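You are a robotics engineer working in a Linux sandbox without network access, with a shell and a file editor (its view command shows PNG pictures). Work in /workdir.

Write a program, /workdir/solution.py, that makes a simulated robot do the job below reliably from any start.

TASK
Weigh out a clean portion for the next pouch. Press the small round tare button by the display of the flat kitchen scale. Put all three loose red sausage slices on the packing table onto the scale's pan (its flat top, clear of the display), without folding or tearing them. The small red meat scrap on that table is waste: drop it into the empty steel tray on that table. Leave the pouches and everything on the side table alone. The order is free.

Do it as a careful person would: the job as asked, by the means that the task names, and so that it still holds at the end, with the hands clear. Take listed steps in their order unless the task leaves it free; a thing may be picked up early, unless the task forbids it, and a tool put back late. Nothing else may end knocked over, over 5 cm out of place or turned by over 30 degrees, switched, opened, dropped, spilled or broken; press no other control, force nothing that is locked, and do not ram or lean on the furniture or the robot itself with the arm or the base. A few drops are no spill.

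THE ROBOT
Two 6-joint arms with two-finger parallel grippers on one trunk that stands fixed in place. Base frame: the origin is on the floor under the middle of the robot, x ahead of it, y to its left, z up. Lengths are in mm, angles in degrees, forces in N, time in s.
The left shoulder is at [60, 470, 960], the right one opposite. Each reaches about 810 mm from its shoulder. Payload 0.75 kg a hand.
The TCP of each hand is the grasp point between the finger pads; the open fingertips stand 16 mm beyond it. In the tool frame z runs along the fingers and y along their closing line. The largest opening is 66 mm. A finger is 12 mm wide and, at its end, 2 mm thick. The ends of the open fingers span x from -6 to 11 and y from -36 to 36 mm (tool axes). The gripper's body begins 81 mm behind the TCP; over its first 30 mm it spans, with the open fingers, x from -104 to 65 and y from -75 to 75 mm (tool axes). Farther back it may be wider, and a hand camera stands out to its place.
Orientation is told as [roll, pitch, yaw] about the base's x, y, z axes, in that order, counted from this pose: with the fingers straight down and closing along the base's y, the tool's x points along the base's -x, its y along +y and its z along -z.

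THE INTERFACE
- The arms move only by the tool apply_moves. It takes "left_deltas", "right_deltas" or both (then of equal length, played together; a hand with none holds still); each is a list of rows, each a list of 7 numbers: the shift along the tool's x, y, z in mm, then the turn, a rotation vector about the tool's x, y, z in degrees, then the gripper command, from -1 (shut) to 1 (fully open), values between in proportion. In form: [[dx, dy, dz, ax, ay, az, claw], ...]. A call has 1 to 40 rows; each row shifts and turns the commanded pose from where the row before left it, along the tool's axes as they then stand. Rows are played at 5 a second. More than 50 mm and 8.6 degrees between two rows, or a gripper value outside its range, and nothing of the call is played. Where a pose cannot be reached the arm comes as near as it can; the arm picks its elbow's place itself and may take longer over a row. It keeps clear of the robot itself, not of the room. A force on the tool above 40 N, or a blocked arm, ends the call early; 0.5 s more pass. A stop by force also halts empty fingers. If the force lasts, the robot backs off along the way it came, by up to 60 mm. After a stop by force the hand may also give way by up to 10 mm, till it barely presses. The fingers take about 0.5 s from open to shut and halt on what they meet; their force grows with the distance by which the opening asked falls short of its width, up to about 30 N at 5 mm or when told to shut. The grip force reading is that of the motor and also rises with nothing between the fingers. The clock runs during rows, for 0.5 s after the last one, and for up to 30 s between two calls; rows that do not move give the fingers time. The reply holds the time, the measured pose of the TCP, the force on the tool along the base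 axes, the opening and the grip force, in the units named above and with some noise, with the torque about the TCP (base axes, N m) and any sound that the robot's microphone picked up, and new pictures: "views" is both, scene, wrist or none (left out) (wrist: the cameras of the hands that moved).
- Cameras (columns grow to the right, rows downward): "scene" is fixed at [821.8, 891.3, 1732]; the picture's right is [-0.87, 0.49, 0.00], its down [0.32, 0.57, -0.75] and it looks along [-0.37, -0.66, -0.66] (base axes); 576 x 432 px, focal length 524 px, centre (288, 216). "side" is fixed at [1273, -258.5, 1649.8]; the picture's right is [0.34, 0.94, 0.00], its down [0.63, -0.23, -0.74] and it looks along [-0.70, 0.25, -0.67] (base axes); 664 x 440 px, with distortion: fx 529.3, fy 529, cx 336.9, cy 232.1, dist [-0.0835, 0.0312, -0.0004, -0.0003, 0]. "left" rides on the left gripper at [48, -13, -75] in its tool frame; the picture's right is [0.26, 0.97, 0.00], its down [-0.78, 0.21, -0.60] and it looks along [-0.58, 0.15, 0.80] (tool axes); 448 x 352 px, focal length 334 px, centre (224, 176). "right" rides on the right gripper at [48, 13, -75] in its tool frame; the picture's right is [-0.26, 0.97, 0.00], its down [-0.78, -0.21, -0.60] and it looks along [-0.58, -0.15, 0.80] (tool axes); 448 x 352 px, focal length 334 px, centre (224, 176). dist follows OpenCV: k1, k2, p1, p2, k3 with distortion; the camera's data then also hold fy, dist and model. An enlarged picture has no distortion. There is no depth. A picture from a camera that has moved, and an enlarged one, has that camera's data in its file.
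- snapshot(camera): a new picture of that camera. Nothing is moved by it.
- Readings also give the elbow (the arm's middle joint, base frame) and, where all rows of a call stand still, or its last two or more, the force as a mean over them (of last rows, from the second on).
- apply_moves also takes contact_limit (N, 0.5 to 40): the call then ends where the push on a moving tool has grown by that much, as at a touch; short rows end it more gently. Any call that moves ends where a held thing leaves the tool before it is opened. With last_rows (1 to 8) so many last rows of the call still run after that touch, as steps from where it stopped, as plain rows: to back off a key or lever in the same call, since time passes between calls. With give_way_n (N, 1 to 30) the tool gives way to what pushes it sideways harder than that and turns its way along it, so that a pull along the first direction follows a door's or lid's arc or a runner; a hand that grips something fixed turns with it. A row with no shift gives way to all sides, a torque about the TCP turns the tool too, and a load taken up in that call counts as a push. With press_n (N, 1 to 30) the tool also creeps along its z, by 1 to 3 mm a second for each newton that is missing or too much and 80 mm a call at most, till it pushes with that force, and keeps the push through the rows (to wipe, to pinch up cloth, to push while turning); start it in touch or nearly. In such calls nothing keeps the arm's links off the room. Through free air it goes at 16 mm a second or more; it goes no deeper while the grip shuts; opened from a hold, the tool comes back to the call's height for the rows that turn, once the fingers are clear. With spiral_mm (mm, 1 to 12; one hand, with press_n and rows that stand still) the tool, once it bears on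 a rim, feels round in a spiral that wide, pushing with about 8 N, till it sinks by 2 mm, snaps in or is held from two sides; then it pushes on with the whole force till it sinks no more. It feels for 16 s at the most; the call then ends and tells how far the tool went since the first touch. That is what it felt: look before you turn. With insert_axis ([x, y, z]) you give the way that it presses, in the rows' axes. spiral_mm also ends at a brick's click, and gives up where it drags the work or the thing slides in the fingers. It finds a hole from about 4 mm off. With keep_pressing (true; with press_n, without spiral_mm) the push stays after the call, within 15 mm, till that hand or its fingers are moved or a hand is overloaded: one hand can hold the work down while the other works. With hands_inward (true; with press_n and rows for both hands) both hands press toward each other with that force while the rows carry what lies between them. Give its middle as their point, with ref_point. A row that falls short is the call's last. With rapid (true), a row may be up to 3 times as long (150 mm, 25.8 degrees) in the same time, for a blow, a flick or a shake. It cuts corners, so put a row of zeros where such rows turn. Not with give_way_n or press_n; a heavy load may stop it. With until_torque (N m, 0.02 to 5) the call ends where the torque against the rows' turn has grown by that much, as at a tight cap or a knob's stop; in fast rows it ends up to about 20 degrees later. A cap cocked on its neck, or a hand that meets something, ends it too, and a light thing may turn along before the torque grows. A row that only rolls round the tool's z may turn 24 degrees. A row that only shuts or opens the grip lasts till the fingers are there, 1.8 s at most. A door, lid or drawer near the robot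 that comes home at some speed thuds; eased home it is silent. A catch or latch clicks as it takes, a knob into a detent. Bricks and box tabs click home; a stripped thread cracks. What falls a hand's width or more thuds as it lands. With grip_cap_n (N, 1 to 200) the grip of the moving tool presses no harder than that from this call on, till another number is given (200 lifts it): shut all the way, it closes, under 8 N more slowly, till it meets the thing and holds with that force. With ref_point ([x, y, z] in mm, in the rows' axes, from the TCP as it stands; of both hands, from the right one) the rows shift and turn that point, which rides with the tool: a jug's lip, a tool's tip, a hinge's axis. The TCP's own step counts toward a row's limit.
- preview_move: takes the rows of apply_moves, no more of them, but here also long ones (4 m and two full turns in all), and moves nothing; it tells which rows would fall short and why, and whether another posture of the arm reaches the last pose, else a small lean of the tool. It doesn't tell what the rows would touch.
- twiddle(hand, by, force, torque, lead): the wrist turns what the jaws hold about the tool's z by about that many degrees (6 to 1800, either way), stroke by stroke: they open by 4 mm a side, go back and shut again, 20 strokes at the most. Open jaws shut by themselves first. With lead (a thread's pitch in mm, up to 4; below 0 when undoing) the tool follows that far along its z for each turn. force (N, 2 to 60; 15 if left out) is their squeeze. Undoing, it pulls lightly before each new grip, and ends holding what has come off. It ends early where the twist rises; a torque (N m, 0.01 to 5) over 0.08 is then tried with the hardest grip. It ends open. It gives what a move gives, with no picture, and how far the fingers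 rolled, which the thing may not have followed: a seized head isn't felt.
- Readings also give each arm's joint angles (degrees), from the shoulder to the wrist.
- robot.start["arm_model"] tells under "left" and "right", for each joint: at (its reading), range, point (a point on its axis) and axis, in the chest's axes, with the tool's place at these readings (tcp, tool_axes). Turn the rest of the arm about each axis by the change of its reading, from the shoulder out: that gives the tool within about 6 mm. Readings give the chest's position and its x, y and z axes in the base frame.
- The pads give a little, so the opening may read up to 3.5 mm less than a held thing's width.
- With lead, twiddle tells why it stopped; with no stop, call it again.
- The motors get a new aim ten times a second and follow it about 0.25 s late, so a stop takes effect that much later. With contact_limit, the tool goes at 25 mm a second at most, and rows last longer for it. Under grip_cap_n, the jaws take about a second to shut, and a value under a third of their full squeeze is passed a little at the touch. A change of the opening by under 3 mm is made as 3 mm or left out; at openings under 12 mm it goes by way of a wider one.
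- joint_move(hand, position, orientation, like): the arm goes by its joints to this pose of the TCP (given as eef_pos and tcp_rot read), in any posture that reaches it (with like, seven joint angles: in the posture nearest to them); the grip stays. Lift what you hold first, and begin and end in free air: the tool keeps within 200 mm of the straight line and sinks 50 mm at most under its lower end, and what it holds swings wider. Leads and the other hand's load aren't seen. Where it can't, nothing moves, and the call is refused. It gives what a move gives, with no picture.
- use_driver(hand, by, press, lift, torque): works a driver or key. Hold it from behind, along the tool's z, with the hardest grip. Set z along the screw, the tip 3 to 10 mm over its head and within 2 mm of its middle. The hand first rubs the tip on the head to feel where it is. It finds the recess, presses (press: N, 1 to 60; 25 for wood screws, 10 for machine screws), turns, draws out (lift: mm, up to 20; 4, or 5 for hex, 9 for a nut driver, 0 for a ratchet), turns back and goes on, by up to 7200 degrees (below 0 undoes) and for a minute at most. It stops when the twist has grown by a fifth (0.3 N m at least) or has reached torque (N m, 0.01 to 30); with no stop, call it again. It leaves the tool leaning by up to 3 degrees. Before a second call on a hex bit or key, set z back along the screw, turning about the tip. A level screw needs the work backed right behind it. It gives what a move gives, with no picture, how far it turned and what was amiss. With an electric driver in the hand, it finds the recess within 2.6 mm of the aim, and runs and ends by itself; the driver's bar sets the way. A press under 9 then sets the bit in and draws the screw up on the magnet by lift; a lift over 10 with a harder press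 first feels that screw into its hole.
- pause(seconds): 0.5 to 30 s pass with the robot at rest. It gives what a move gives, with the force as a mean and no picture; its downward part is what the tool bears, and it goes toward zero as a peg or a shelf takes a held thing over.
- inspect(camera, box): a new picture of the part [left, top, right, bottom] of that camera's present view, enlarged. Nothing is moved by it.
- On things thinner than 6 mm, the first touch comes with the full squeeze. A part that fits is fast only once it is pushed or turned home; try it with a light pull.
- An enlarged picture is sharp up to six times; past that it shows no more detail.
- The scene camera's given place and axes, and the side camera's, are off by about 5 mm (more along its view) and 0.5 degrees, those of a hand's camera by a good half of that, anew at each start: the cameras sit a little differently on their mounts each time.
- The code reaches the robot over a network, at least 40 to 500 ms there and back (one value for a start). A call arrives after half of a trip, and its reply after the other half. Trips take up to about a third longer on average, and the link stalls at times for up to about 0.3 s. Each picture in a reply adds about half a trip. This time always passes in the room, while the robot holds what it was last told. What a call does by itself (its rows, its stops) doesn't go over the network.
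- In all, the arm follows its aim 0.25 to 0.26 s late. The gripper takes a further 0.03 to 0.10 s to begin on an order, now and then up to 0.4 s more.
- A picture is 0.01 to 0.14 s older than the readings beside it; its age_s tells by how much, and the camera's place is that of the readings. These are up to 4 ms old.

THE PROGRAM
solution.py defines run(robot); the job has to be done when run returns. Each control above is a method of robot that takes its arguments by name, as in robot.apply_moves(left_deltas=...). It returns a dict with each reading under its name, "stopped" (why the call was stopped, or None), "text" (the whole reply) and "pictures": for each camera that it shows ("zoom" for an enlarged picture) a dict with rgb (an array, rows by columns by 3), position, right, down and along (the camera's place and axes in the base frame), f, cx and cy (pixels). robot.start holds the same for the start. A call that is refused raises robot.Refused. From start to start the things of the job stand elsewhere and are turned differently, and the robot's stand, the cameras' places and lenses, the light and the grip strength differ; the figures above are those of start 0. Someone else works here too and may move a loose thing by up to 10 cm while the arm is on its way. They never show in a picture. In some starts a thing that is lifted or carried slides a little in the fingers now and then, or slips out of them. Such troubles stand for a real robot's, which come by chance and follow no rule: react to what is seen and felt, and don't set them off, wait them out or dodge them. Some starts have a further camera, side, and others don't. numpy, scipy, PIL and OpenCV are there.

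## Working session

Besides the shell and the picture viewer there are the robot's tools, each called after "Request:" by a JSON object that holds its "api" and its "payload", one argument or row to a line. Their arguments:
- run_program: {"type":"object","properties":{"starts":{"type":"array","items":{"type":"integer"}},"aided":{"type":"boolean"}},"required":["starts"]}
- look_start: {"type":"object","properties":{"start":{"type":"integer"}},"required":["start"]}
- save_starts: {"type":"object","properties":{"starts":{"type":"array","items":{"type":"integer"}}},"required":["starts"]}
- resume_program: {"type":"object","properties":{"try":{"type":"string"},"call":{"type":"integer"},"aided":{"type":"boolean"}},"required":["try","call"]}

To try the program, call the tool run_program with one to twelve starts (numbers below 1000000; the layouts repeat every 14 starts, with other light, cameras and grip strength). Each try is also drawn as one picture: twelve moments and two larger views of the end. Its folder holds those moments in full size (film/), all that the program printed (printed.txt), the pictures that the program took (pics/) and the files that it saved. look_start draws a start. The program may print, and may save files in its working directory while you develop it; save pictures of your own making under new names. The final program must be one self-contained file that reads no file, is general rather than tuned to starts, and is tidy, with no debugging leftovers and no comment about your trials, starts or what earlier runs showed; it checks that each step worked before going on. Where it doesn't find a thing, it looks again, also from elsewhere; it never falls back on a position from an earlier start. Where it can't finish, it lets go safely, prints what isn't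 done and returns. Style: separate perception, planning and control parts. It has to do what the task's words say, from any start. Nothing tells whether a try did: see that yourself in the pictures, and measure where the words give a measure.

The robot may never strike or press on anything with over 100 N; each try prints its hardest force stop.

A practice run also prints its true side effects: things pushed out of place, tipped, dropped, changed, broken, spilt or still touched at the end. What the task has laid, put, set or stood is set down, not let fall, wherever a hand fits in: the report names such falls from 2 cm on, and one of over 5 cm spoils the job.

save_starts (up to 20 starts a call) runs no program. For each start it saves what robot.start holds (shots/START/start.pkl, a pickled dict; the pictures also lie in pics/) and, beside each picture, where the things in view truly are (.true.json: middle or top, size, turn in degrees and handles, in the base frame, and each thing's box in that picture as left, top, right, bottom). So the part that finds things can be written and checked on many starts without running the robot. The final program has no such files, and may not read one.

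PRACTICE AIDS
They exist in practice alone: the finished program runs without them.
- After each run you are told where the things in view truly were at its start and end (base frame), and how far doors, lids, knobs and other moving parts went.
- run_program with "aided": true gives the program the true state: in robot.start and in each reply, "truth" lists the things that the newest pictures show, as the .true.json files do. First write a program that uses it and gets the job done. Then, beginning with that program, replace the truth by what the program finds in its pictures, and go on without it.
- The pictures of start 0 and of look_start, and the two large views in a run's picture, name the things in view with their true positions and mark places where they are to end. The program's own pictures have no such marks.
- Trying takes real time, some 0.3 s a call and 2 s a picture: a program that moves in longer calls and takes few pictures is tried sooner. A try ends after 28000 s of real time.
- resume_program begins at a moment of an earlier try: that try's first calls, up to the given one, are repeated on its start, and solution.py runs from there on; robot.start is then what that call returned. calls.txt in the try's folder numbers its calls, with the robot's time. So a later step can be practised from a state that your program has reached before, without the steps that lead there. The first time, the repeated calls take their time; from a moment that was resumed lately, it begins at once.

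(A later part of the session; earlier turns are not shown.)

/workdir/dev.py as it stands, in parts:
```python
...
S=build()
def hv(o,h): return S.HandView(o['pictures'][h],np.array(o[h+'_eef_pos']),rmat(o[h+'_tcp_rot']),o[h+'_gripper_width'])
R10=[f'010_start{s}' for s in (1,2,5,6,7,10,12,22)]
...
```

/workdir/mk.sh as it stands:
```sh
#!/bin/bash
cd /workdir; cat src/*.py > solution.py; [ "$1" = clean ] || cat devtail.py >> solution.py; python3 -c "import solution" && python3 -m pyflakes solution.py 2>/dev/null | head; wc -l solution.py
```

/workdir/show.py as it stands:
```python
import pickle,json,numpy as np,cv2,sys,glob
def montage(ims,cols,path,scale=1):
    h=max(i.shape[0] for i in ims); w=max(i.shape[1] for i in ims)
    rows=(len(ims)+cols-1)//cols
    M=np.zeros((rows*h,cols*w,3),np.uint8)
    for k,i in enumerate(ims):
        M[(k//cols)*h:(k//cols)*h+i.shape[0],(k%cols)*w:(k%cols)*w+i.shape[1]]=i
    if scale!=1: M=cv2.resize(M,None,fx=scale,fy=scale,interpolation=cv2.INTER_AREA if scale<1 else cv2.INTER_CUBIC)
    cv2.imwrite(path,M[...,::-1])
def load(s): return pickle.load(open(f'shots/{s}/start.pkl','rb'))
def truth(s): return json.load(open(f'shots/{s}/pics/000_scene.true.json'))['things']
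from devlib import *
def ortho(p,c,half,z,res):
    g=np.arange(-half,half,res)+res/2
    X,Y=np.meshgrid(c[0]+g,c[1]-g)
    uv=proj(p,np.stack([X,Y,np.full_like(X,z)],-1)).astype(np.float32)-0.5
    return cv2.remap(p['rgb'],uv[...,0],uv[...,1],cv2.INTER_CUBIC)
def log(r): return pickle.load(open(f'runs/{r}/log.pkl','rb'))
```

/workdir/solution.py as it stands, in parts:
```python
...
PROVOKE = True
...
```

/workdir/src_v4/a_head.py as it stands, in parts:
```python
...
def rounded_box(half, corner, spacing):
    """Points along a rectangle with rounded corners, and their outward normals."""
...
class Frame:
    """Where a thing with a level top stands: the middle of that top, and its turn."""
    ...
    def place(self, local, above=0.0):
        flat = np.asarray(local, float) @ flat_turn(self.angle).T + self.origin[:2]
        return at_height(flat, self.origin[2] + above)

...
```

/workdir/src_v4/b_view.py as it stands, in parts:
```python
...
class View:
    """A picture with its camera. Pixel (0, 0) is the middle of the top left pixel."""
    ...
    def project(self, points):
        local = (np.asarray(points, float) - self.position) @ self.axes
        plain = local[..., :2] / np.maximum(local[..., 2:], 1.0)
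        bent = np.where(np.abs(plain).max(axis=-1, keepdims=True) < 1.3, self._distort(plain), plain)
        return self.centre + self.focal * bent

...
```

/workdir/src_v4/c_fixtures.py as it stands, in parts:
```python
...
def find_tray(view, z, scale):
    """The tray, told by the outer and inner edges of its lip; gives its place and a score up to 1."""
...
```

Request:
{"api": "run_program", "payload": {
  "starts": [106,112,119,122],
  "aided": false
}}

```text
start 106: the program ran to its end; ended at 416 s after 379 calls; force stops 0; side effects: none; picture: runs/023_start106/film.png
truly, at the start (base frame, mm): kitchen scale tare button middle [631.0, 335.0, 869.0], slid to -0.0 (shut 0.0, open 2.0); loose sausage slice middle [388.0, 240.0, 855.0]; kitchen scale pan top [527.0, 280.0, 868.0], turned 90.0 degrees; loose sausage slice middle [389.0, 320.0, 854.0]; loose sausage slice middle [360.0, 390.0, 853.0]; sausage scrap middle [334.0, -157.0, 852.0], turned -154.0 degrees; steel tray middle [617.0, -242.0, 870.0], turned 10.0 degrees; slice of the part-filled pouch middle [400.0, -61.0, 861.0]; slice of the part-filled pouch middle [426.0, -46.0, 862.0]; part-filled pouch middle [418.0, -18.0, 861.0]; slice of the part-filled pouch middle [428.0, -28.0, 854.0]; slice of the part-filled pouch middle [445.0, -25.0, 862.0]; slice of the part-filled pouch middle [462.0, -1.0, 861.0]; sealed sausage pack middle [595.0, 845.0, 894.0], turned 4.0 degrees; sealed sausage pack middle [598.0, 758.0, 865.0], turned -173.0 degrees; top pouch of the fan middle [494.0, 502.0, 852.0]
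truly, at the end (base frame, mm): kitchen scale tare button middle [631.0, 335.0, 869.0], slid to -0.0 (shut 0.0, open 2.0); loose sausage slice middle [518.0, 241.0, 873.0]; kitchen scale pan top [527.0, 280.0, 868.0], turned 90.0 degrees; loose sausage slice middle [524.0, 293.0, 872.0]; loose sausage slice middle [525.0, 340.0, 871.0]; sausage scrap middle [579.0, -266.0, 857.0], turned -155.0 degrees; steel tray middle [617.0, -242.0, 870.0], turned 10.0 degrees; slice of the part-filled pouch middle [400.0, -61.0, 861.0]; slice of the part-filled pouch middle [426.0, -46.0, 862.0]; part-filled pouch middle [418.0, -18.0, 861.0]; slice of the part-filled pouch middle [428.0, -28.0, 854.0]; slice of the part-filled pouch middle [445.0, -25.0, 862.0]; slice of the part-filled pouch middle [462.0, -1.0, 861.0]; sealed sausage pack middle [595.0, 845.0, 894.0], turned 4.0 degrees; sealed sausage pack middle [598.0, 758.0, 865.0], turned -173.0 degrees; sealed sausage pack middle [669.0, 802.0, 950.0], turned -2.0 degrees
truly, parts that move: kitchen scale tare button slides from 0 (shut) to 2 (open) mm: -0 at the start, -0 to 2 on the way, -0 at the end
slices: the slice is not in the fingers
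slices: the slice is not in the fingers
slices: the slice is not in the fingers
Done: tared, three slices on the pan, scrap in the tray.

start 112: the program ran to its end; ended at 406 s after 369 calls; force stops 0; side effects: none; picture: runs/023_start112/film.png
truly, at the start (base frame, mm): kitchen scale tare button middle [631.0, 285.0, 869.0], slid to -0.0 (shut 0.0, open 2.0); loose sausage slice middle [388.0, 190.0, 855.0]; kitchen scale pan top [527.0, 230.0, 868.0], turned 90.0 degrees; loose sausage slice middle [389.0, 270.0, 854.0]; loose sausage slice middle [360.0, 340.0, 853.0]; sausage scrap middle [492.0, -213.0, 852.0], turned -76.0 degrees; steel tray middle [586.0, -343.0, 870.0], turned 6.0 degrees; slice of the part-filled pouch middle [400.0, -111.0, 861.0]; part-filled pouch middle [418.0, -68.0, 861.0]; slice of the part-filled pouch middle [426.0, -96.0, 862.0]; slice of the part-filled pouch middle [428.0, -78.0, 854.0]; slice of the part-filled pouch middle [445.0, -75.0, 862.0]; slice of the part-filled pouch middle [451.0, -54.0, 854.0]; slice of the part-filled pouch middle [462.0, -51.0, 861.0]; sealed sausage pack middle [595.0, 795.0, 894.0], turned 4.0 degrees; sealed sausage pack middle [598.0, 708.0, 865.0], turned -173.0 degrees
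truly, at the end (base frame, mm): kitchen scale tare button middle [631.0, 285.0, 869.0], slid to -0.0 (shut 0.0, open 2.0); loose sausage slice middle [522.0, 188.0, 873.0]; kitchen scale pan top [527.0, 230.0, 868.0], turned 90.0 degrees; loose sausage slice middle [533.0, 225.0, 872.0]; loose sausage slice middle [492.0, 279.0, 871.0]; sausage scrap middle [562.0, -356.0, 857.0], turned -168.0 degrees; steel tray middle [586.0, -343.0, 870.0], turned 6.0 degrees; slice of the part-filled pouch middle [400.0, -111.0, 861.0]; part-filled pouch middle [418.0, -68.0, 861.0]; slice of the part-filled pouch middle [426.0, -96.0, 862.0]; slice of the part-filled pouch middle [428.0, -78.0, 854.0]; slice of the part-filled pouch middle [445.0, -75.0, 862.0]; slice of the part-filled pouch middle [451.0, -54.0, 854.0]; slice of the part-filled pouch middle [462.0, -51.0, 861.0]; sealed sausage pack middle [595.0, 795.0, 894.0], turned 4.0 degrees; sealed sausage pack middle [598.0, 708.0, 865.0], turned -173.0 degrees
truly, parts that move: kitchen scale tare button slides from 0 (shut) to 2 (open) mm: -0 at the start, -0 to 2 on the way, -0 at the end
slices: the slice is not in the fingers
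slices: the slice is not in the fingers
slices: the slice is not in the fingers
Done: tared, three slices on the pan, scrap in the tray.

start 119: the program ran to its end; ended at 503 s after 447 calls; force stops 0; side effects: none; picture: runs/023_start119/film.png
truly, at the start (base frame, mm): kitchen scale tare button middle [631.0, 335.0, 869.0], slid to -0.0 (shut 0.0, open 2.0); loose sausage slice middle [388.0, 240.0, 855.0]; kitchen scale pan top [527.0, 280.0, 868.0], turned 90.0 degrees; loose sausage slice middle [389.0, 320.0, 854.0]; loose sausage slice middle [360.0, 390.0, 853.0]; sausage scrap middle [409.0, -196.0, 852.0], turned -134.0 degrees; steel tray middle [584.0, -239.0, 870.0], turned 169.0 degrees; slice of the part-filled pouch middle [400.0, -61.0, 861.0]; slice of the part-filled pouch middle [407.0, -54.0, 854.0]; slice of the part-filled pouch middle [426.0, -46.0, 862.0]; part-filled pouch middle [418.0, -18.0, 861.0]; slice of the part-filled pouch middle [428.0, -28.0, 854.0]; slice of the part-filled pouch middle [445.0, -25.0, 862.0]; slice of the part-filled pouch middle [451.0, -5.0, 854.0]; slice of the part-filled pouch middle [462.0, -1.0, 861.0]; sealed sausage pack middle [598.0, 758.0, 865.0], turned -173.0 degrees
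truly, at the end (base frame, mm): kitchen scale tare button middle [631.0, 335.0, 869.0], slid to -0.0 (shut 0.0, open 2.0); loose sausage slice middle [520.0, 238.0, 873.0]; kitchen scale pan top [527.0, 280.0, 868.0], turned 90.0 degrees; loose sausage slice middle [520.0, 282.0, 872.0]; loose sausage slice middle [524.0, 322.0, 871.0]; sausage scrap middle [539.0, -238.0, 857.0], turned 169.0 degrees; steel tray middle [583.0, -240.0, 870.0], turned 169.0 degrees; slice of the part-filled pouch middle [400.0, -61.0, 861.0]; slice of the part-filled pouch middle [407.0, -54.0, 854.0]; slice of the part-filled pouch middle [426.0, -46.0, 862.0]; part-filled pouch middle [418.0, -18.0, 861.0]; slice of the part-filled pouch middle [428.0, -28.0, 854.0]; slice of the part-filled pouch middle [445.0, -25.0, 862.0]; slice of the part-filled pouch middle [451.0, -5.0, 854.0]; slice of the part-filled pouch middle [462.0, -1.0, 861.0]; sealed sausage pack middle [598.0, 758.0, 865.0], turned -173.0 degrees
truly, parts that move: kitchen scale tare button slides from 0 (shut) to 2 (open) mm: -0 at the start, -0 to 2 on the way, -0 at the end
slices: the slice is not in the fingers
slices: the slice is not in the fingers
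slices: the slice is not in the fingers
Done: tared, three slices on the pan, scrap in the tray.

start 122: the program ran to its end; ended at 472 s after 367 calls; force stops 0; side effects: none; picture: runs/023_start122/film.png
truly, at the start (base frame, mm): kitchen scale tare button middle [631.0, 335.0, 869.0], slid to -0.0 (shut 0.0, open 2.0); loose sausage slice middle [388.0, 240.0, 855.0]; kitchen scale pan top [527.0, 280.0, 868.0], turned 90.0 degrees; loose sausage slice middle [389.0, 320.0, 854.0]; loose sausage slice middle [360.0, 390.0, 853.0]; sausage scrap middle [379.0, -289.0, 852.0], turned -131.0 degrees; steel tray middle [540.0, -225.0, 870.0], turned 0.0 degrees; slice of the part-filled pouch middle [400.0, -61.0, 861.0]; slice of the part-filled pouch middle [407.0, -54.0, 854.0]; slice of the part-filled pouch middle [426.0, -46.0, 862.0]; part-filled pouch middle [418.0, -18.0, 861.0]; slice of the part-filled pouch middle [428.0, -28.0, 854.0]; slice of the part-filled pouch middle [445.0, -25.0, 862.0]; sealed sausage pack middle [598.0, 758.0, 865.0], turned -173.0 degrees; sealed sausage pack middle [595.0, 845.0, 894.0], turned 4.0 degrees; slice of the part-filled pouch middle [451.0, -4.0, 854.0]
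truly, at the end (base frame, mm): kitchen scale tare button middle [631.0, 335.0, 869.0], slid to -0.0 (shut 0.0, open 2.0); loose sausage slice middle [519.0, 238.0, 873.0]; kitchen scale pan top [527.0, 280.0, 868.0], turned 90.0 degrees; loose sausage slice middle [525.0, 283.0, 872.0]; loose sausage slice middle [523.0, 323.0, 871.0]; sausage scrap middle [501.0, -250.0, 857.0], turned -151.0 degrees; steel tray middle [540.0, -225.0, 870.0], turned 0.0 degrees; slice of the part-filled pouch middle [400.0, -61.0, 861.0]; slice of the part-filled pouch middle [407.0, -54.0, 854.0]; slice of the part-filled pouch middle [426.0, -46.0, 862.0]; part-filled pouch middle [418.0, -18.0, 861.0]; slice of the part-filled pouch middle [428.0, -28.0, 854.0]; slice of the part-filled pouch middle [445.0, -25.0, 862.0]; sealed sausage pack middle [598.0, 758.0, 865.0], turned -173.0 degrees; sealed sausage pack middle [595.0, 845.0, 894.0], turned 4.0 degrees; slice of the part-filled pouch middle [451.0, -4.0, 854.0]
truly, parts that move: kitchen scale tare button slides from 0 (shut) to 2 (open) mm: -0 at the start, -0 to 2 on the way, -0 at the end
slices: the slice is not in the fingers
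slices: the slice is not in the fingers
slices: the slice is not in the fingers
Done: tared, three slices on the pan, scrap in the tray.
```

```bash
cd /workdir && ./mk.sh clean && python3 margins2.py runs/023_start* && awk '/find_tray/{f=1} f' runs/023_start119/out.txt | grep -v "^   # sight" | cut -c1-190 | sed -n '1,70p' | grep -v "travel\|snapshot" | awk 'NR<=52'
```

```text
1415 solution.py
023_start106 [ -5. -40.] 97x32 a0 m15.7 | [-1. 12.] 90x30 a4 m24.1 | [-1. 61.] 62x21 a2 m1.2 gaps [21.2, 22.6]
023_start112 [ -2. -43.] 97x32 a-1 m13.4 | [ 7. -5.] 90x30 a0 m17.5 | [-34.  50.] 61x23 a-4 m4.8 gaps [7.8, 28.3]
023_start119 [ -3. -43.] 96x33 a-1 m13.5 | [-5.  1.] 89x30 a2 m20.6 | [-3. 42.] 60x23 a2 m19.8 gaps [13.7, 14.4]
023_start122 [ -4. -43.] 96x33 a-1 m13.1 | [1. 3.] 89x30 a1 m24.9 | [-3. 43.] 61x22 a-1 m19.2 gaps [15.1, 13.6]
   # find_tray (Frame[ 581.4 -248.5  890. ] 171.0 0.80)
323 fixed_views<search<find_places<discard None r [0 0 0 0 0 0] None None F None w None None  {'taken': ''} PIC 
329 move<close_in<survey 365.0 r [-35.7  -5.2  82.6   0.    0.    0. ] [371.4, -224.1, 961.1] [0.1, -1.5, 35.3] F [2.7, 1.6, 6.7] w 66.0 0.1   PIC 
   # fit_tilt [2.8 0.3 1.2]
   # fit_tray Frame[ 581.4 -247.   890. ] 171.0
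   # plan_grasp Grasp y-8 l5 o32 room16.1 
333 move<close_in<straddle 370.8 r [-32.3  -4.3  61.1   0.2   0.3  -0.4] [355.0, -175.6, 990.3] [-1.1, -6.6, -9.2] F [1.5, 2.3, 6.1] w 66.0 0.1   PIC 
334 move<close_in<straddle 372.2 r [-22.9  -6.2  66.2   1.6   0.9  -0.4] [382.2, -186.8, 927.6] [-2.8, -5.5, -8.7] F [1.7, 2.5, 6.4] w 66.0 0.0   PIC 
   # fit_tilt [ 0.   1.4 -0.7]
335 move<straddle<discard 373.4 r [-30.9  -9.9  14.6  -0.3  -1.6  -0.6] [408.4, -204.6, 910.9] [-3.3, -6.1, -7.7] F [-12.7, -9.4, -0.2] w 32.0 0.0    
336 move<settle<straddle 374.3 r [-3.6  3.2  0.6 -0.7 -0.9  0.4] [413.4, -202.2, 910.0] [-2.5, -7.0, -7.7] F [-10.8, -9.1, 0.0] w 32.0 0.2    
337 move<sink<descend 375.4 r [ 1.9  0.4  7.8  0.1 -0.   0.3] [417.3, -199.9, 907.1] [-1.8, -7.8, -8.2] F [2.0, 1.8, 7.5] w 32.0 0.0    
338 move<sink<descend 376.4 r [ 5.5 -2.5  7.5  0.7  0.7 -0.2] [413.6, -203.0, 899.3] [-2.4, -7.2, -8.4] F [3.0, 2.4, 6.7] w 32.0 0.0    
339 move<sink<descend 377.5 r [ 2.2  1.2  7.8  0.1  0.1 -0.4] [411.8, -201.9, 891.1] [-2.7, -6.9, -8.0] F [2.2, 2.3, 5.3] w 32.0 0.1    
340 move<sink<descend 378.6 r [ 0.3  0.4  8.  -0.2 -0.2  0. ] [412.1, -201.5, 883.0] [-2.7, -7.0, -7.9] F [3.8, 2.7, 6.9] w 32.0 0.0    
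341 view<centre_over<straddle<discard None r [0 0 0 0 0 0] None None F None w None None  {'taken': ''} PIC 
   # shift_between [ 0.6 -0. ]
342 move<sink<descend 379.9 r [-0.1 -0.   8.1 -0.1 -0.1  0.1] [412.7, -201.2, 875.6] [-2.6, -7.0, -7.9] F [2.5, 2.4, 7.1] w 32.0 0.0    
343 move<sink<descend 380.7 r [-0.  -0.6  3.9 -0.  -0.1  0.1] [413.0, -201.3, 871.5] [-2.6, -7.1, -8.2] F [3.0, 2.1, 6.5] w 32.0 0.0    
344 move<sink<descend 381.6 r [ 0.  -0.6  2.  -0.1  0.  -0.2] [413.6, -202.4, 869.2] [-2.2, -7.1, -8.2] F [1.2, 3.4, 5.7] w 32.0 0.1    
345 move<sink<descend 382.4 r [ 0.8  0.4  1.9  0.3  0.  -0.2] [412.9, -203.1, 867.0] [-2.2, -7.1, -8.2] F [3.0, 2.4, 5.9] w 32.0 0.0    
346 move<sink<descend 383.3 r [ 0.2  1.2  2.   0.3  0.  -0.2] [412.8, -203.5, 865.6] [-2.7, -7.2, -8.0] F [-11.2, -10.5, 4.3] w 32.0 0.1    
347 move<sink<descend 384.2 r [ 0.2  1.6  1.9 -0.2  0.1  0. ] [413.0, -203.2, 865.6] [-2.8, -7.3, -8.0] F [-13.2, -13.2, 9.2] w 32.6 2.2    
348 move<sink<descend 385.1 r [ 0.3  1.3  1.9 -0.3  0.2  0. ] [413.0, -203.1, 865.6] [-2.8, -7.2, -8.1] F [-14.7, -13.6, 9.6] w 32.8 2.8    
349 move<sink<descend 385.9 r [0.3 0.1 2.  0.  0.  0. ] [413.1, -203.0, 865.6] [-2.8, -7.2, -8.1] F [-14.6, -13.2, 15.8] w 33.0 3.8    
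350 shoulder_up<ease<straddle<discard 386.8 r [ -3.2   0.6 -15.1  -0.8  -0.8   0.1] [412.9, -203.1, 865.4] [-2.8, -7.0, -8.0] F [-2.3, -3.4, 1.2] w 32.5 1.9    
351 pinch<drop_in_tray<discard 389.4 r [0. 0. 0. 0. 0. 0.] [412.3, -201.6, 865.9] [-2.6, -6.9, -7.9] F [-3.3, -2.9, 0.0] w 9.0 6.1    
352 pinch<drop_in_tray<discard 390.5 r [0. 0. 0. 0. 0. 0.] [412.4, -201.4, 866.0] [-2.6, -6.9, -7.9] F [-1.8, -2.7, -0.1] w 9.0 6.2    
353 shoulder_up<drop_in_tray<discard 391.3 r [-1.6  0.6 -6.1 -0.6 -0.6  0.1] [412.5, -201.2, 866.1] [-2.6, -6.9, -7.9] F [-3.9, -3.9, -4.8] w 9.0 6.0    
354 move<rise<drop_in_tray 393.2 r [ -7.4  -2.8 -61.    0.    0.    0. ] [410.7, -201.9, 921.4] [-2.9, -6.6, -8.0] F [0.2, -0.6, -9.8] w 9.0 6.2    
355 move<rise<drop_in_tray 394.1 r [-2.4  0.6 -6.  -0.3 -0.3 -0.1] [412.1, -200.9, 927.6] [-2.8, -6.7, -7.7] F [-0.8, 0.7, -8.0] w 9.0 6.1    
356 fixed_views<locate_tray<drop_in_tray<discard None r [0 0 0 0 0 0] None None F None w None None  {'taken': ''} PIC 
   # find_tray (Frame[ 580.  -249.1  890. ] 168.0 0.80)
357 move<carry<drop_in_tray 396.0 r [-19.7  -4.2   2.5  -0.5  -0.4  -4.6] [430.6, -207.7, 939.3] [-2.0, -7.8, -3.2] F [-9.9, -7.0, -2.8] w 9.0 6.3    
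358 move<carry<drop_in_tray 397.1 r [-18.4  -5.   14.4   0.3   0.5  -4.7] [450.2, -213.3, 933.1] [-2.3, -7.4, 1.0] F [-14.0, -9.5, -1.4] w 9.0 6.5    
359 move<carry<drop_in_tray 398.1 r [-18.3  -7.7   8.2  -0.   -0.1  -5.1] [469.6, -220.8, 927.6] [-2.9, -7.2, 6.6] F [-15.6, -9.6, -2.3] w 9.0 6.2    
360 move<carry<drop_in_tray 399.2 r [-18.1  -8.7   2.6  -0.4  -0.4  -4.1] [489.5, -226.0, 927.5] [-3.0, -7.9, 10.7] F [-16.9, -9.6, -2.9] w 9.0 6.7    
361 move<carry<drop_in_tray 400.2 r [-16.4 -11.2   2.5  -0.6   0.1  -4.6] [508.3, -232.6, 927.6] [-3.0, -7.3, 15.3] F [-18.1, -9.6, -2.8] w 9.0 6.3    
362 move<carry<drop_in_tray 401.3 r [-15.7 -12.6   2.5  -0.5  -0.7  -4.6] [526.6, -241.1, 927.4] [-3.2, -7.8, 20.0] F [-18.0, -9.3, -1.3] w 9.0 5.6    
363 move<carry<drop_in_tray 402.4 r [-16.1 -12.4   2.4  -0.6  -0.3  -4.5] [546.9, -246.0, 928.1] [-3.3, -8.1, 24.7] F [-19.5, -9.0, -3.7] w 9.0 5.7    
364 fixed_views<locate_tray<drop_in_tray<discard None r [0 0 0 0 0 0] None None F None w None None  {'taken': ''} PIC 
   # find_tray (Frame[ 599.4 -201.1  890. ] 168.0 0.72)
365 move<carry<drop_in_tray 404.3 r [-11.2  11.7   0.9  -0.3  -3.3  -1.1] [552.6, -234.0, 928.9] [-3.0, -10.6, 25.6] F [-16.2, -7.6, -0.4] w 9.0 6.5    
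366 move<carry<drop_in_tray 405.3 r [-12.4  14.6   2.1  -0.1  -4.   -1.5] [559.1, -213.9, 930.8] [-3.1, -14.7, 27.5] F [-5.9, -4.0, 3.0] w 9.0 6.0    
367 move<carry<drop_in_tray 406.4 r [-9.  10.6  4.  -0.  -3.  -1. ] [564.1, -198.9, 930.7] [-3.6, -18.3, 29.0] F [3.8, 1.2, 6.2] w 9.0 6.1    
368 fixed_views<locate_tray<drop_in_tray<discard None r [0 0 0 0 0 0] None None F None w None None  {'taken': ''} PIC 
   # find_tray (Frame[ 578.5 -250.4  890. ] 165.0 0.71)
369 move<carry<drop_in_tray 408.2 r [ 13.2 -10.9  -1.3   0.2   3.6   1.2] [558.5, -211.7, 925.8] [-3.6, -15.1, 27.7] F [3.8, 2.2, 4.0] w 9.0 5.8    
370 move<carry<drop_in_tray 409.3 r [ 14.  -13.8  -5.3   0.    3.8   1.3] [550.2, -230.6, 920.5] [-3.2, -10.5, 26.2] F [5.0, 3.5, -0.7] w 9.0 6.3    
371 move<carry<drop_in_tray 410.4 r [ 10.2 -12.4  -8.6   0.3   2.7   1.3] [543.7, -246.5, 918.4] [-3.3, -6.9, 24.6] F [13.0, 7.4, -3.3] w 9.0 6.1    
372 move<sink<descend 411.2 r [1.  0.5 7.9 0.  0.  0. ] [543.5, -247.4, 916.4] [-3.3, -6.9, 24.6] F [16.5, 9.3, 2.8] w 9.0 6.0    
373 move<sink<descend 412.4 r [0.4 1.2 8.  0.  0.  0. ] [544.7, -246.9, 914.0] [-3.2, -7.5, 24.4] F [11.2, 5.5, 3.5] w 9.0 6.0    
```

View /workdir/v/a.png

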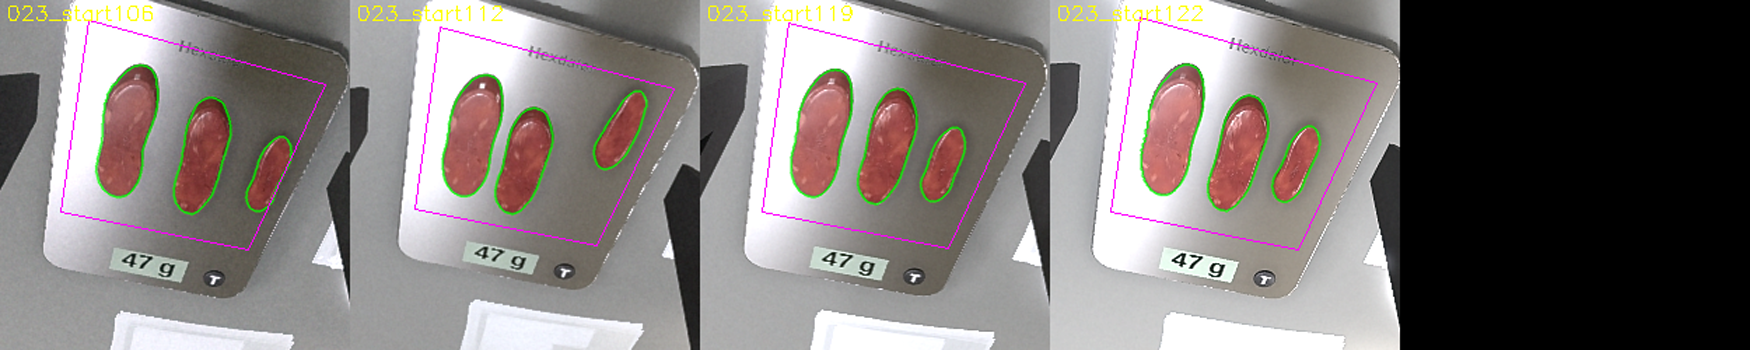

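```bash
cd /workdir && awk '$1>=373 && $1<=410' runs/023_start119/out.txt | cut -c1-175; grep -c "PROVOKE\|pickle" solution.py; md5sum solution.py
```

```text
373 move<sink<descend 412.4 r [0.4 1.2 8.  0.  0.  0. ] [544.7, -246.9, 914.0] [-3.2, -7.5, 24.4] F [11.2, 5.5, 3.5] w 9.0 6.0    
374 move<sink<descend 413.5 r [ 1.8  1.2  7.9  0.1  0.6 -0.2] [544.0, -247.0, 911.4] [-3.2, -7.6, 24.5] F [7.7, 3.0, 5.8] w 9.0 6.6    
375 move<sink<descend 414.5 r [ 1.1  1.   8.   0.1  0.7 -0.1] [543.9, -247.3, 905.0] [-3.2, -7.1, 24.5] F [-3.4, -3.1, 2.9] w 9.0 6.0    
376 move<sink<descend 415.6 r [ 0.8  1.3  7.9  0.1  0.2 -0.1] [544.4, -246.8, 899.1] [-3.2, -7.0, 24.5] F [4.4, 0.8, 6.3] w 9.0 5.7    
377 move<sink<descend 416.7 r [ 1.5  1.   7.8  0.1  0.1 -0.1] [543.8, -245.9, 890.8] [-3.7, -7.0, 25.1] F [4.2, 0.7, 6.8] w 9.0 6.6    
378 move<sink<descend 417.6 r [ 1.2 -0.1  6.9 -0.3  0.1  0.5] [543.2, -245.2, 883.7] [-3.3, -7.0, 24.9] F [3.9, 3.4, 6.1] w 9.0 6.2    
379 let_go<drop_in_tray<discard 418.8 r [0. 0. 0. 0. 0. 0.] [543.2, -245.1, 882.8] [-3.3, -6.9, 24.6] F [1.6, 1.7, 4.5] w 30.0 0.0    
380 fixed_views<locate_tray<discard None r [0 0 0 0 0 0] None None F None w None None  {'taken': ''} PIC 
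381 move<withdraw<travel 421.3 r [  -0.7   -5.9 -103.5    0.     0.     0. ] [531.3, -250.8, 959.8] [-3.5, -4.3, 24.4] F [-1.3, 0.3, -9.2] w 30.0 0.1    
382 move<travel<look 422.9 r [  29.2  -27.6 -128.3    0.3   -3.6    5.4] [500.0, -285.1, 1087.4] [-2.8, -8.1, 19.8] F [-1.4, 0.0, -8.8] w 66.0 0.0    
383 move<travel<look 424.0 r [ 4.7  1.5 31.1  0.5 -0.1  0.6] [501.2, -287.5, 1061.1] [-3.1, -8.4, 18.8] F [22.6, 8.9, 8.6] w 66.0 0.1   PIC 
384 move<travel<look 425.7 r [ 18.7 -54.7 -25.3  -3.8  -2.2 -25.1] [505.5, -345.0, 1082.4] [-2.9, -9.3, 43.7] F [-1.1, 0.2, -8.9] w 66.0 0.1    
385 move<travel<look 426.6 r [ 3.5 -0.2 26.   0.2 -0.  -0.6] [508.2, -345.1, 1061.5] [-3.4, -9.6, 44.3] F [20.7, 6.0, 7.5] w 66.0 0.0   PIC 
386 move<travel<look 428.3 r [-30.   52.6 -22.9   3.7   2.8  24.7] [495.1, -288.8, 1098.1] [-3.4, -9.9, 20.0] F [-20.2, -9.4, -11.9] w 66.0 0.0    
387 move<travel<look 429.4 r [ 1.5  4.2 42.4 -0.1  1.8  0.7] [499.4, -284.2, 1061.5] [-3.2, -8.6, 18.9] F [3.4, 2.1, 7.3] w 66.0 0.0   PIC 
388 move<travel<look 431.1 r [ 18.1  62.8 -33.5   4.9  -7.   24.2] [468.5, -222.1, 1063.5] [-4.4, -15.0, -4.8] F [1.0, 0.5, -8.8] w 66.0 0.1    
389 move<travel<look 432.0 r [ -2.9  -3.7 -23.   -1.5  -1.9   0.8] [465.3, -224.2, 1085.6] [-3.2, -16.9, -5.7] F [1.8, -0.3, -7.7] w 66.0 0.1    
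390 move<travel<look 432.9 r [ 8.6  1.9 27.6 -0.6 -0.1 -0.2] [465.8, -222.3, 1064.0] [-2.4, -17.3, -5.8] F [17.5, 13.1, 8.4] w 66.0 0.1   PIC 
391 move<travel<look 434.6 r [  4.7 -73.7 -21.4  -6.3   0.4 -24.4] [460.1, -295.9, 1086.2] [-2.7, -16.2, 19.3] F [16.3, 9.0, 6.8] w 66.0 0.0    
392 move<travel<look 435.7 r [ 8.7  1.3 28.2  0.5  0.5 -0.4] [459.2, -298.1, 1056.7] [-3.1, -15.9, 20.1] F [12.2, 4.9, 3.3] w 66.0 0.2   PIC 
393 fixed_views<search<find_places<discard None r [0 0 0 0 0 0] None None F None w None None  {'taken': ''} PIC 
394 move<travel<look 437.4 r [-5.9 36.6 -4.2 -0.5 15.3 -5.2] [447.9, -264.8, 1069.2] [-3.3, -1.8, 24.0] F [-18.4, -9.8, -10.5] w 66.0 0.1    
395 move<travel<look 438.4 r [-2.8  3.8 39.3 -0.1  1.4 -0.6] [451.7, -260.4, 1035.8] [-3.4, -0.5, 24.5] F [3.0, 1.2, 6.3] w 66.0 0.0   PIC 
396 move<close_in<survey 440.0 r [-48.1  -1.7  84.1   0.    0.    0. ] [493.7, -244.4, 946.4] [-3.5, 0.6, 24.7] F [-16.9, -9.1, -2.1] w 66.0 0.0   PIC 
397 move<withdraw<travel 441.4 r [  1.1  -1.7 -38.6   0.    0.    0. ] [495.7, -243.5, 971.7] [-3.6, 1.4, 24.7] F [-7.7, -3.2, -7.5] w 66.0 0.2    
398 move<travel<straddle 443.7 r [ 137.1  106.3 -135.1    8.7  -28.4   36.1] [311.6, -155.0, 1060.0] [-4.4, -31.0, -9.3] F [2.0, 0.6, -7.8] w 66.0 0.0    
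399 move<travel<straddle 444.6 r [13.9  3.6 23.9 -0.4  0.9  0.8] [311.0, -152.6, 1043.4] [-2.3, -30.9, -11.0] F [2.4, 9.7, 5.6] w 66.0 0.1   PIC 
400 move<close_in<straddle 446.3 r [-65.3 -11.7 113.4   0.9   0.7  -0.6] [416.6, -193.0, 983.3] [-2.4, -29.9, -11.2] F [-4.2, -3.0, 2.9] w 66.0 0.0   PIC 
401 move<close_in<straddle 447.7 r [-26.   -4.9  79.5   0.7  -0.3  -0.8] [474.3, -213.9, 924.6] [-4.1, -29.5, -10.1] F [-12.7, -9.2, -0.2] w 66.0 0.0   PIC 
402 move<straddle<discard 449.1 r [-58.9 -10.1  44.4   0.2  -3.5  -1.1] [545.5, -237.6, 917.0] [-5.0, -32.9, -8.6] F [-14.4, -8.3, 1.9] w 28.1 0.0    
403 move<sink<descend 450.2 r [ 5.5 -1.4  6.1  0.1 -0.  -0.1] [547.6, -236.8, 914.7] [-4.3, -33.5, -8.6] F [2.5, 2.7, 6.1] w 28.1 0.1    
404 move<sink<descend 451.2 r [ 7.2 -2.7  5.1  0.8  0.6 -0.2] [544.7, -241.2, 906.6] [-5.1, -33.3, -8.8] F [3.4, 2.1, 7.2] w 28.1 0.1    
405 move<sink<descend 452.3 r [ 5.3  2.2  5.9 -0.1  0.3 -0.3] [544.2, -240.6, 898.7] [-5.4, -32.9, -8.4] F [2.5, 2.5, 6.1] w 28.1 0.0    
406 move<sink<descend 453.2 r [ 4.5  1.7  5.9 -0.2 -0.   0.1] [543.7, -240.0, 891.0] [-5.5, -32.9, -8.4] F [3.8, 2.5, 6.3] w 28.1 0.1    
407 view<centre_over<straddle<discard None r [0 0 0 0 0 0] None None F None w None None  {'taken': ''} PIC 
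408 move<settle<centre_over 454.3 r [-2.8  0.9  2.3 -0.3 -0.   0.1] [543.4, -239.9, 885.8] [-5.6, -32.2, -7.9] F [-13.6, -8.4, 1.8] w 28.1 0.0    
409 move<settle<centre_over 455.1 r [-3.1  0.8  2.5 -0.2 -0.7  0.5] [546.6, -239.5, 884.2] [-5.2, -32.8, -8.1] F [-15.4, -9.6, 2.5] w 28.1 0.1    
410 view<centre_over<straddle<discard None r [0 0 0 0 0 0] None None F None w None None  {'taken': ''} PIC 
0
2fb03285aab7edc1d48d8edb454736a0  solution.py
```

```bash
cd /workdir && grep -n "find_tray\|fit_tray\|plan_grasp\|locate_tray\|let_go<drop" runs/023_start119/out.txt | tail -24 | cut -c1-120; cat > /tmp/x.py <<'EOF'
import sys; sys.path.insert(0,'/workdir')
from dev import *
L=log('023_start119'); ims=[]
for i in (322,356,364,368,380,393):
    if 'scene' not in L[i][-1]['pictures']: continue
    v=S.View(L[i][-1]['pictures']['scene']); t,s=S.find_tray(v,890.,S.Frame(np.array([545.,280,868]),0.))
    im=np.clip(v.rgb*1.3,0,255).astype(np.uint8).copy()
    for q in v.project(t.place(S.rounded_box(S.TRAY_HALF,S.TRAY_CORNER,8)[0])): cv2.circle(im,(int(q[0]),int(q[1])),1,(255,0,255),-1)
    cv2.putText(im,f'{i} {s:.2f} {t.origin[:2]}',(4,20),0,0.6,(255,255,0),1); ims.append(im)
montage(ims,3,'v/a.png',1)
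EOF
python3 /tmp/x.py
```

```text
173:   # plan_grasp Grasp y-55 l10 o51 room7.7 
236:   # plan_grasp Grasp y-0 l10 o46 room20.5 
297:   # plan_grasp Grasp y-68 l10 o42 room15.7 
366:   # plan_grasp Grasp y-35 l10 o39 room22.5 
428:322 fixed_views<search<locate_tray<discard None r [0 0 0 0 0 0] None None F None w None None  {'taken': ''} PIC 
429:   # find_tray (Frame[ 581.4 -248.5  890. ] 171.0 0.80)
440:   # fit_tray Frame[ 581.4 -247.   890. ] 171.0
441:   # plan_grasp Grasp y-8 l5 o32 room16.1 
473:356 fixed_views<locate_tray<drop_in_tray<discard None r [0 0 0 0 0 0] None None F None w None None  {'taken': ''} PI
474:   # find_tray (Frame[ 580.  -249.1  890. ] 168.0 0.80)
482:364 fixed_views<locate_tray<drop_in_tray<discard None r [0 0 0 0 0 0] None None F None w None None  {'taken': ''} PI
483:   # find_tray (Frame[ 599.4 -201.1  890. ] 168.0 0.72)
487:368 fixed_views<locate_tray<drop_in_tray<discard None r [0 0 0 0 0 0] None None F None w None None  {'taken': ''} PI
488:   # find_tray (Frame[ 578.5 -250.4  890. ] 165.0 0.71)
499:379 let_go<drop_in_tray<discard 418.8 r [0. 0. 0. 0. 0. 0.] [543.2, -245.1, 882.8] [-3.3, -6.9, 24.6] F [1.6, 1.7, 4
500:380 fixed_views<locate_tray<discard None r [0 0 0 0 0 0] None None F None w None None  {'taken': ''} PIC 
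501:   # find_tray (Frame[ 625.5 -272.3  890. ] 75.0 0.67)
521:   # fit_tray Frame[ 625.5 -272.3  890. ] 75.0
522:   # plan_grasp Grasp y-12 l30 o28 room-12.5 
558:426 fixed_views<locate_tray<drop_in_tray<discard None r [0 0 0 0 0 0] None None F None w None None  {'taken': ''} PI
559:   # find_tray (Frame[ 581.4 -251.2  890. ] 165.0 0.76)
569:436 let_go<drop_in_tray<discard 482.7 r [0. 0. 0. 0. 0. 0.] [542.0, -239.7, 888.9] [-5.8, -32.0, -7.7] F [-4.1, -2.8
570:437 fixed_views<locate_tray<discard None r [0 0 0 0 0 0] None None F None w None None  {'taken': ''} PIC 
571:   # find_tray (Frame[ 579.4 -252.   890. ] 168.0 0.75)
```

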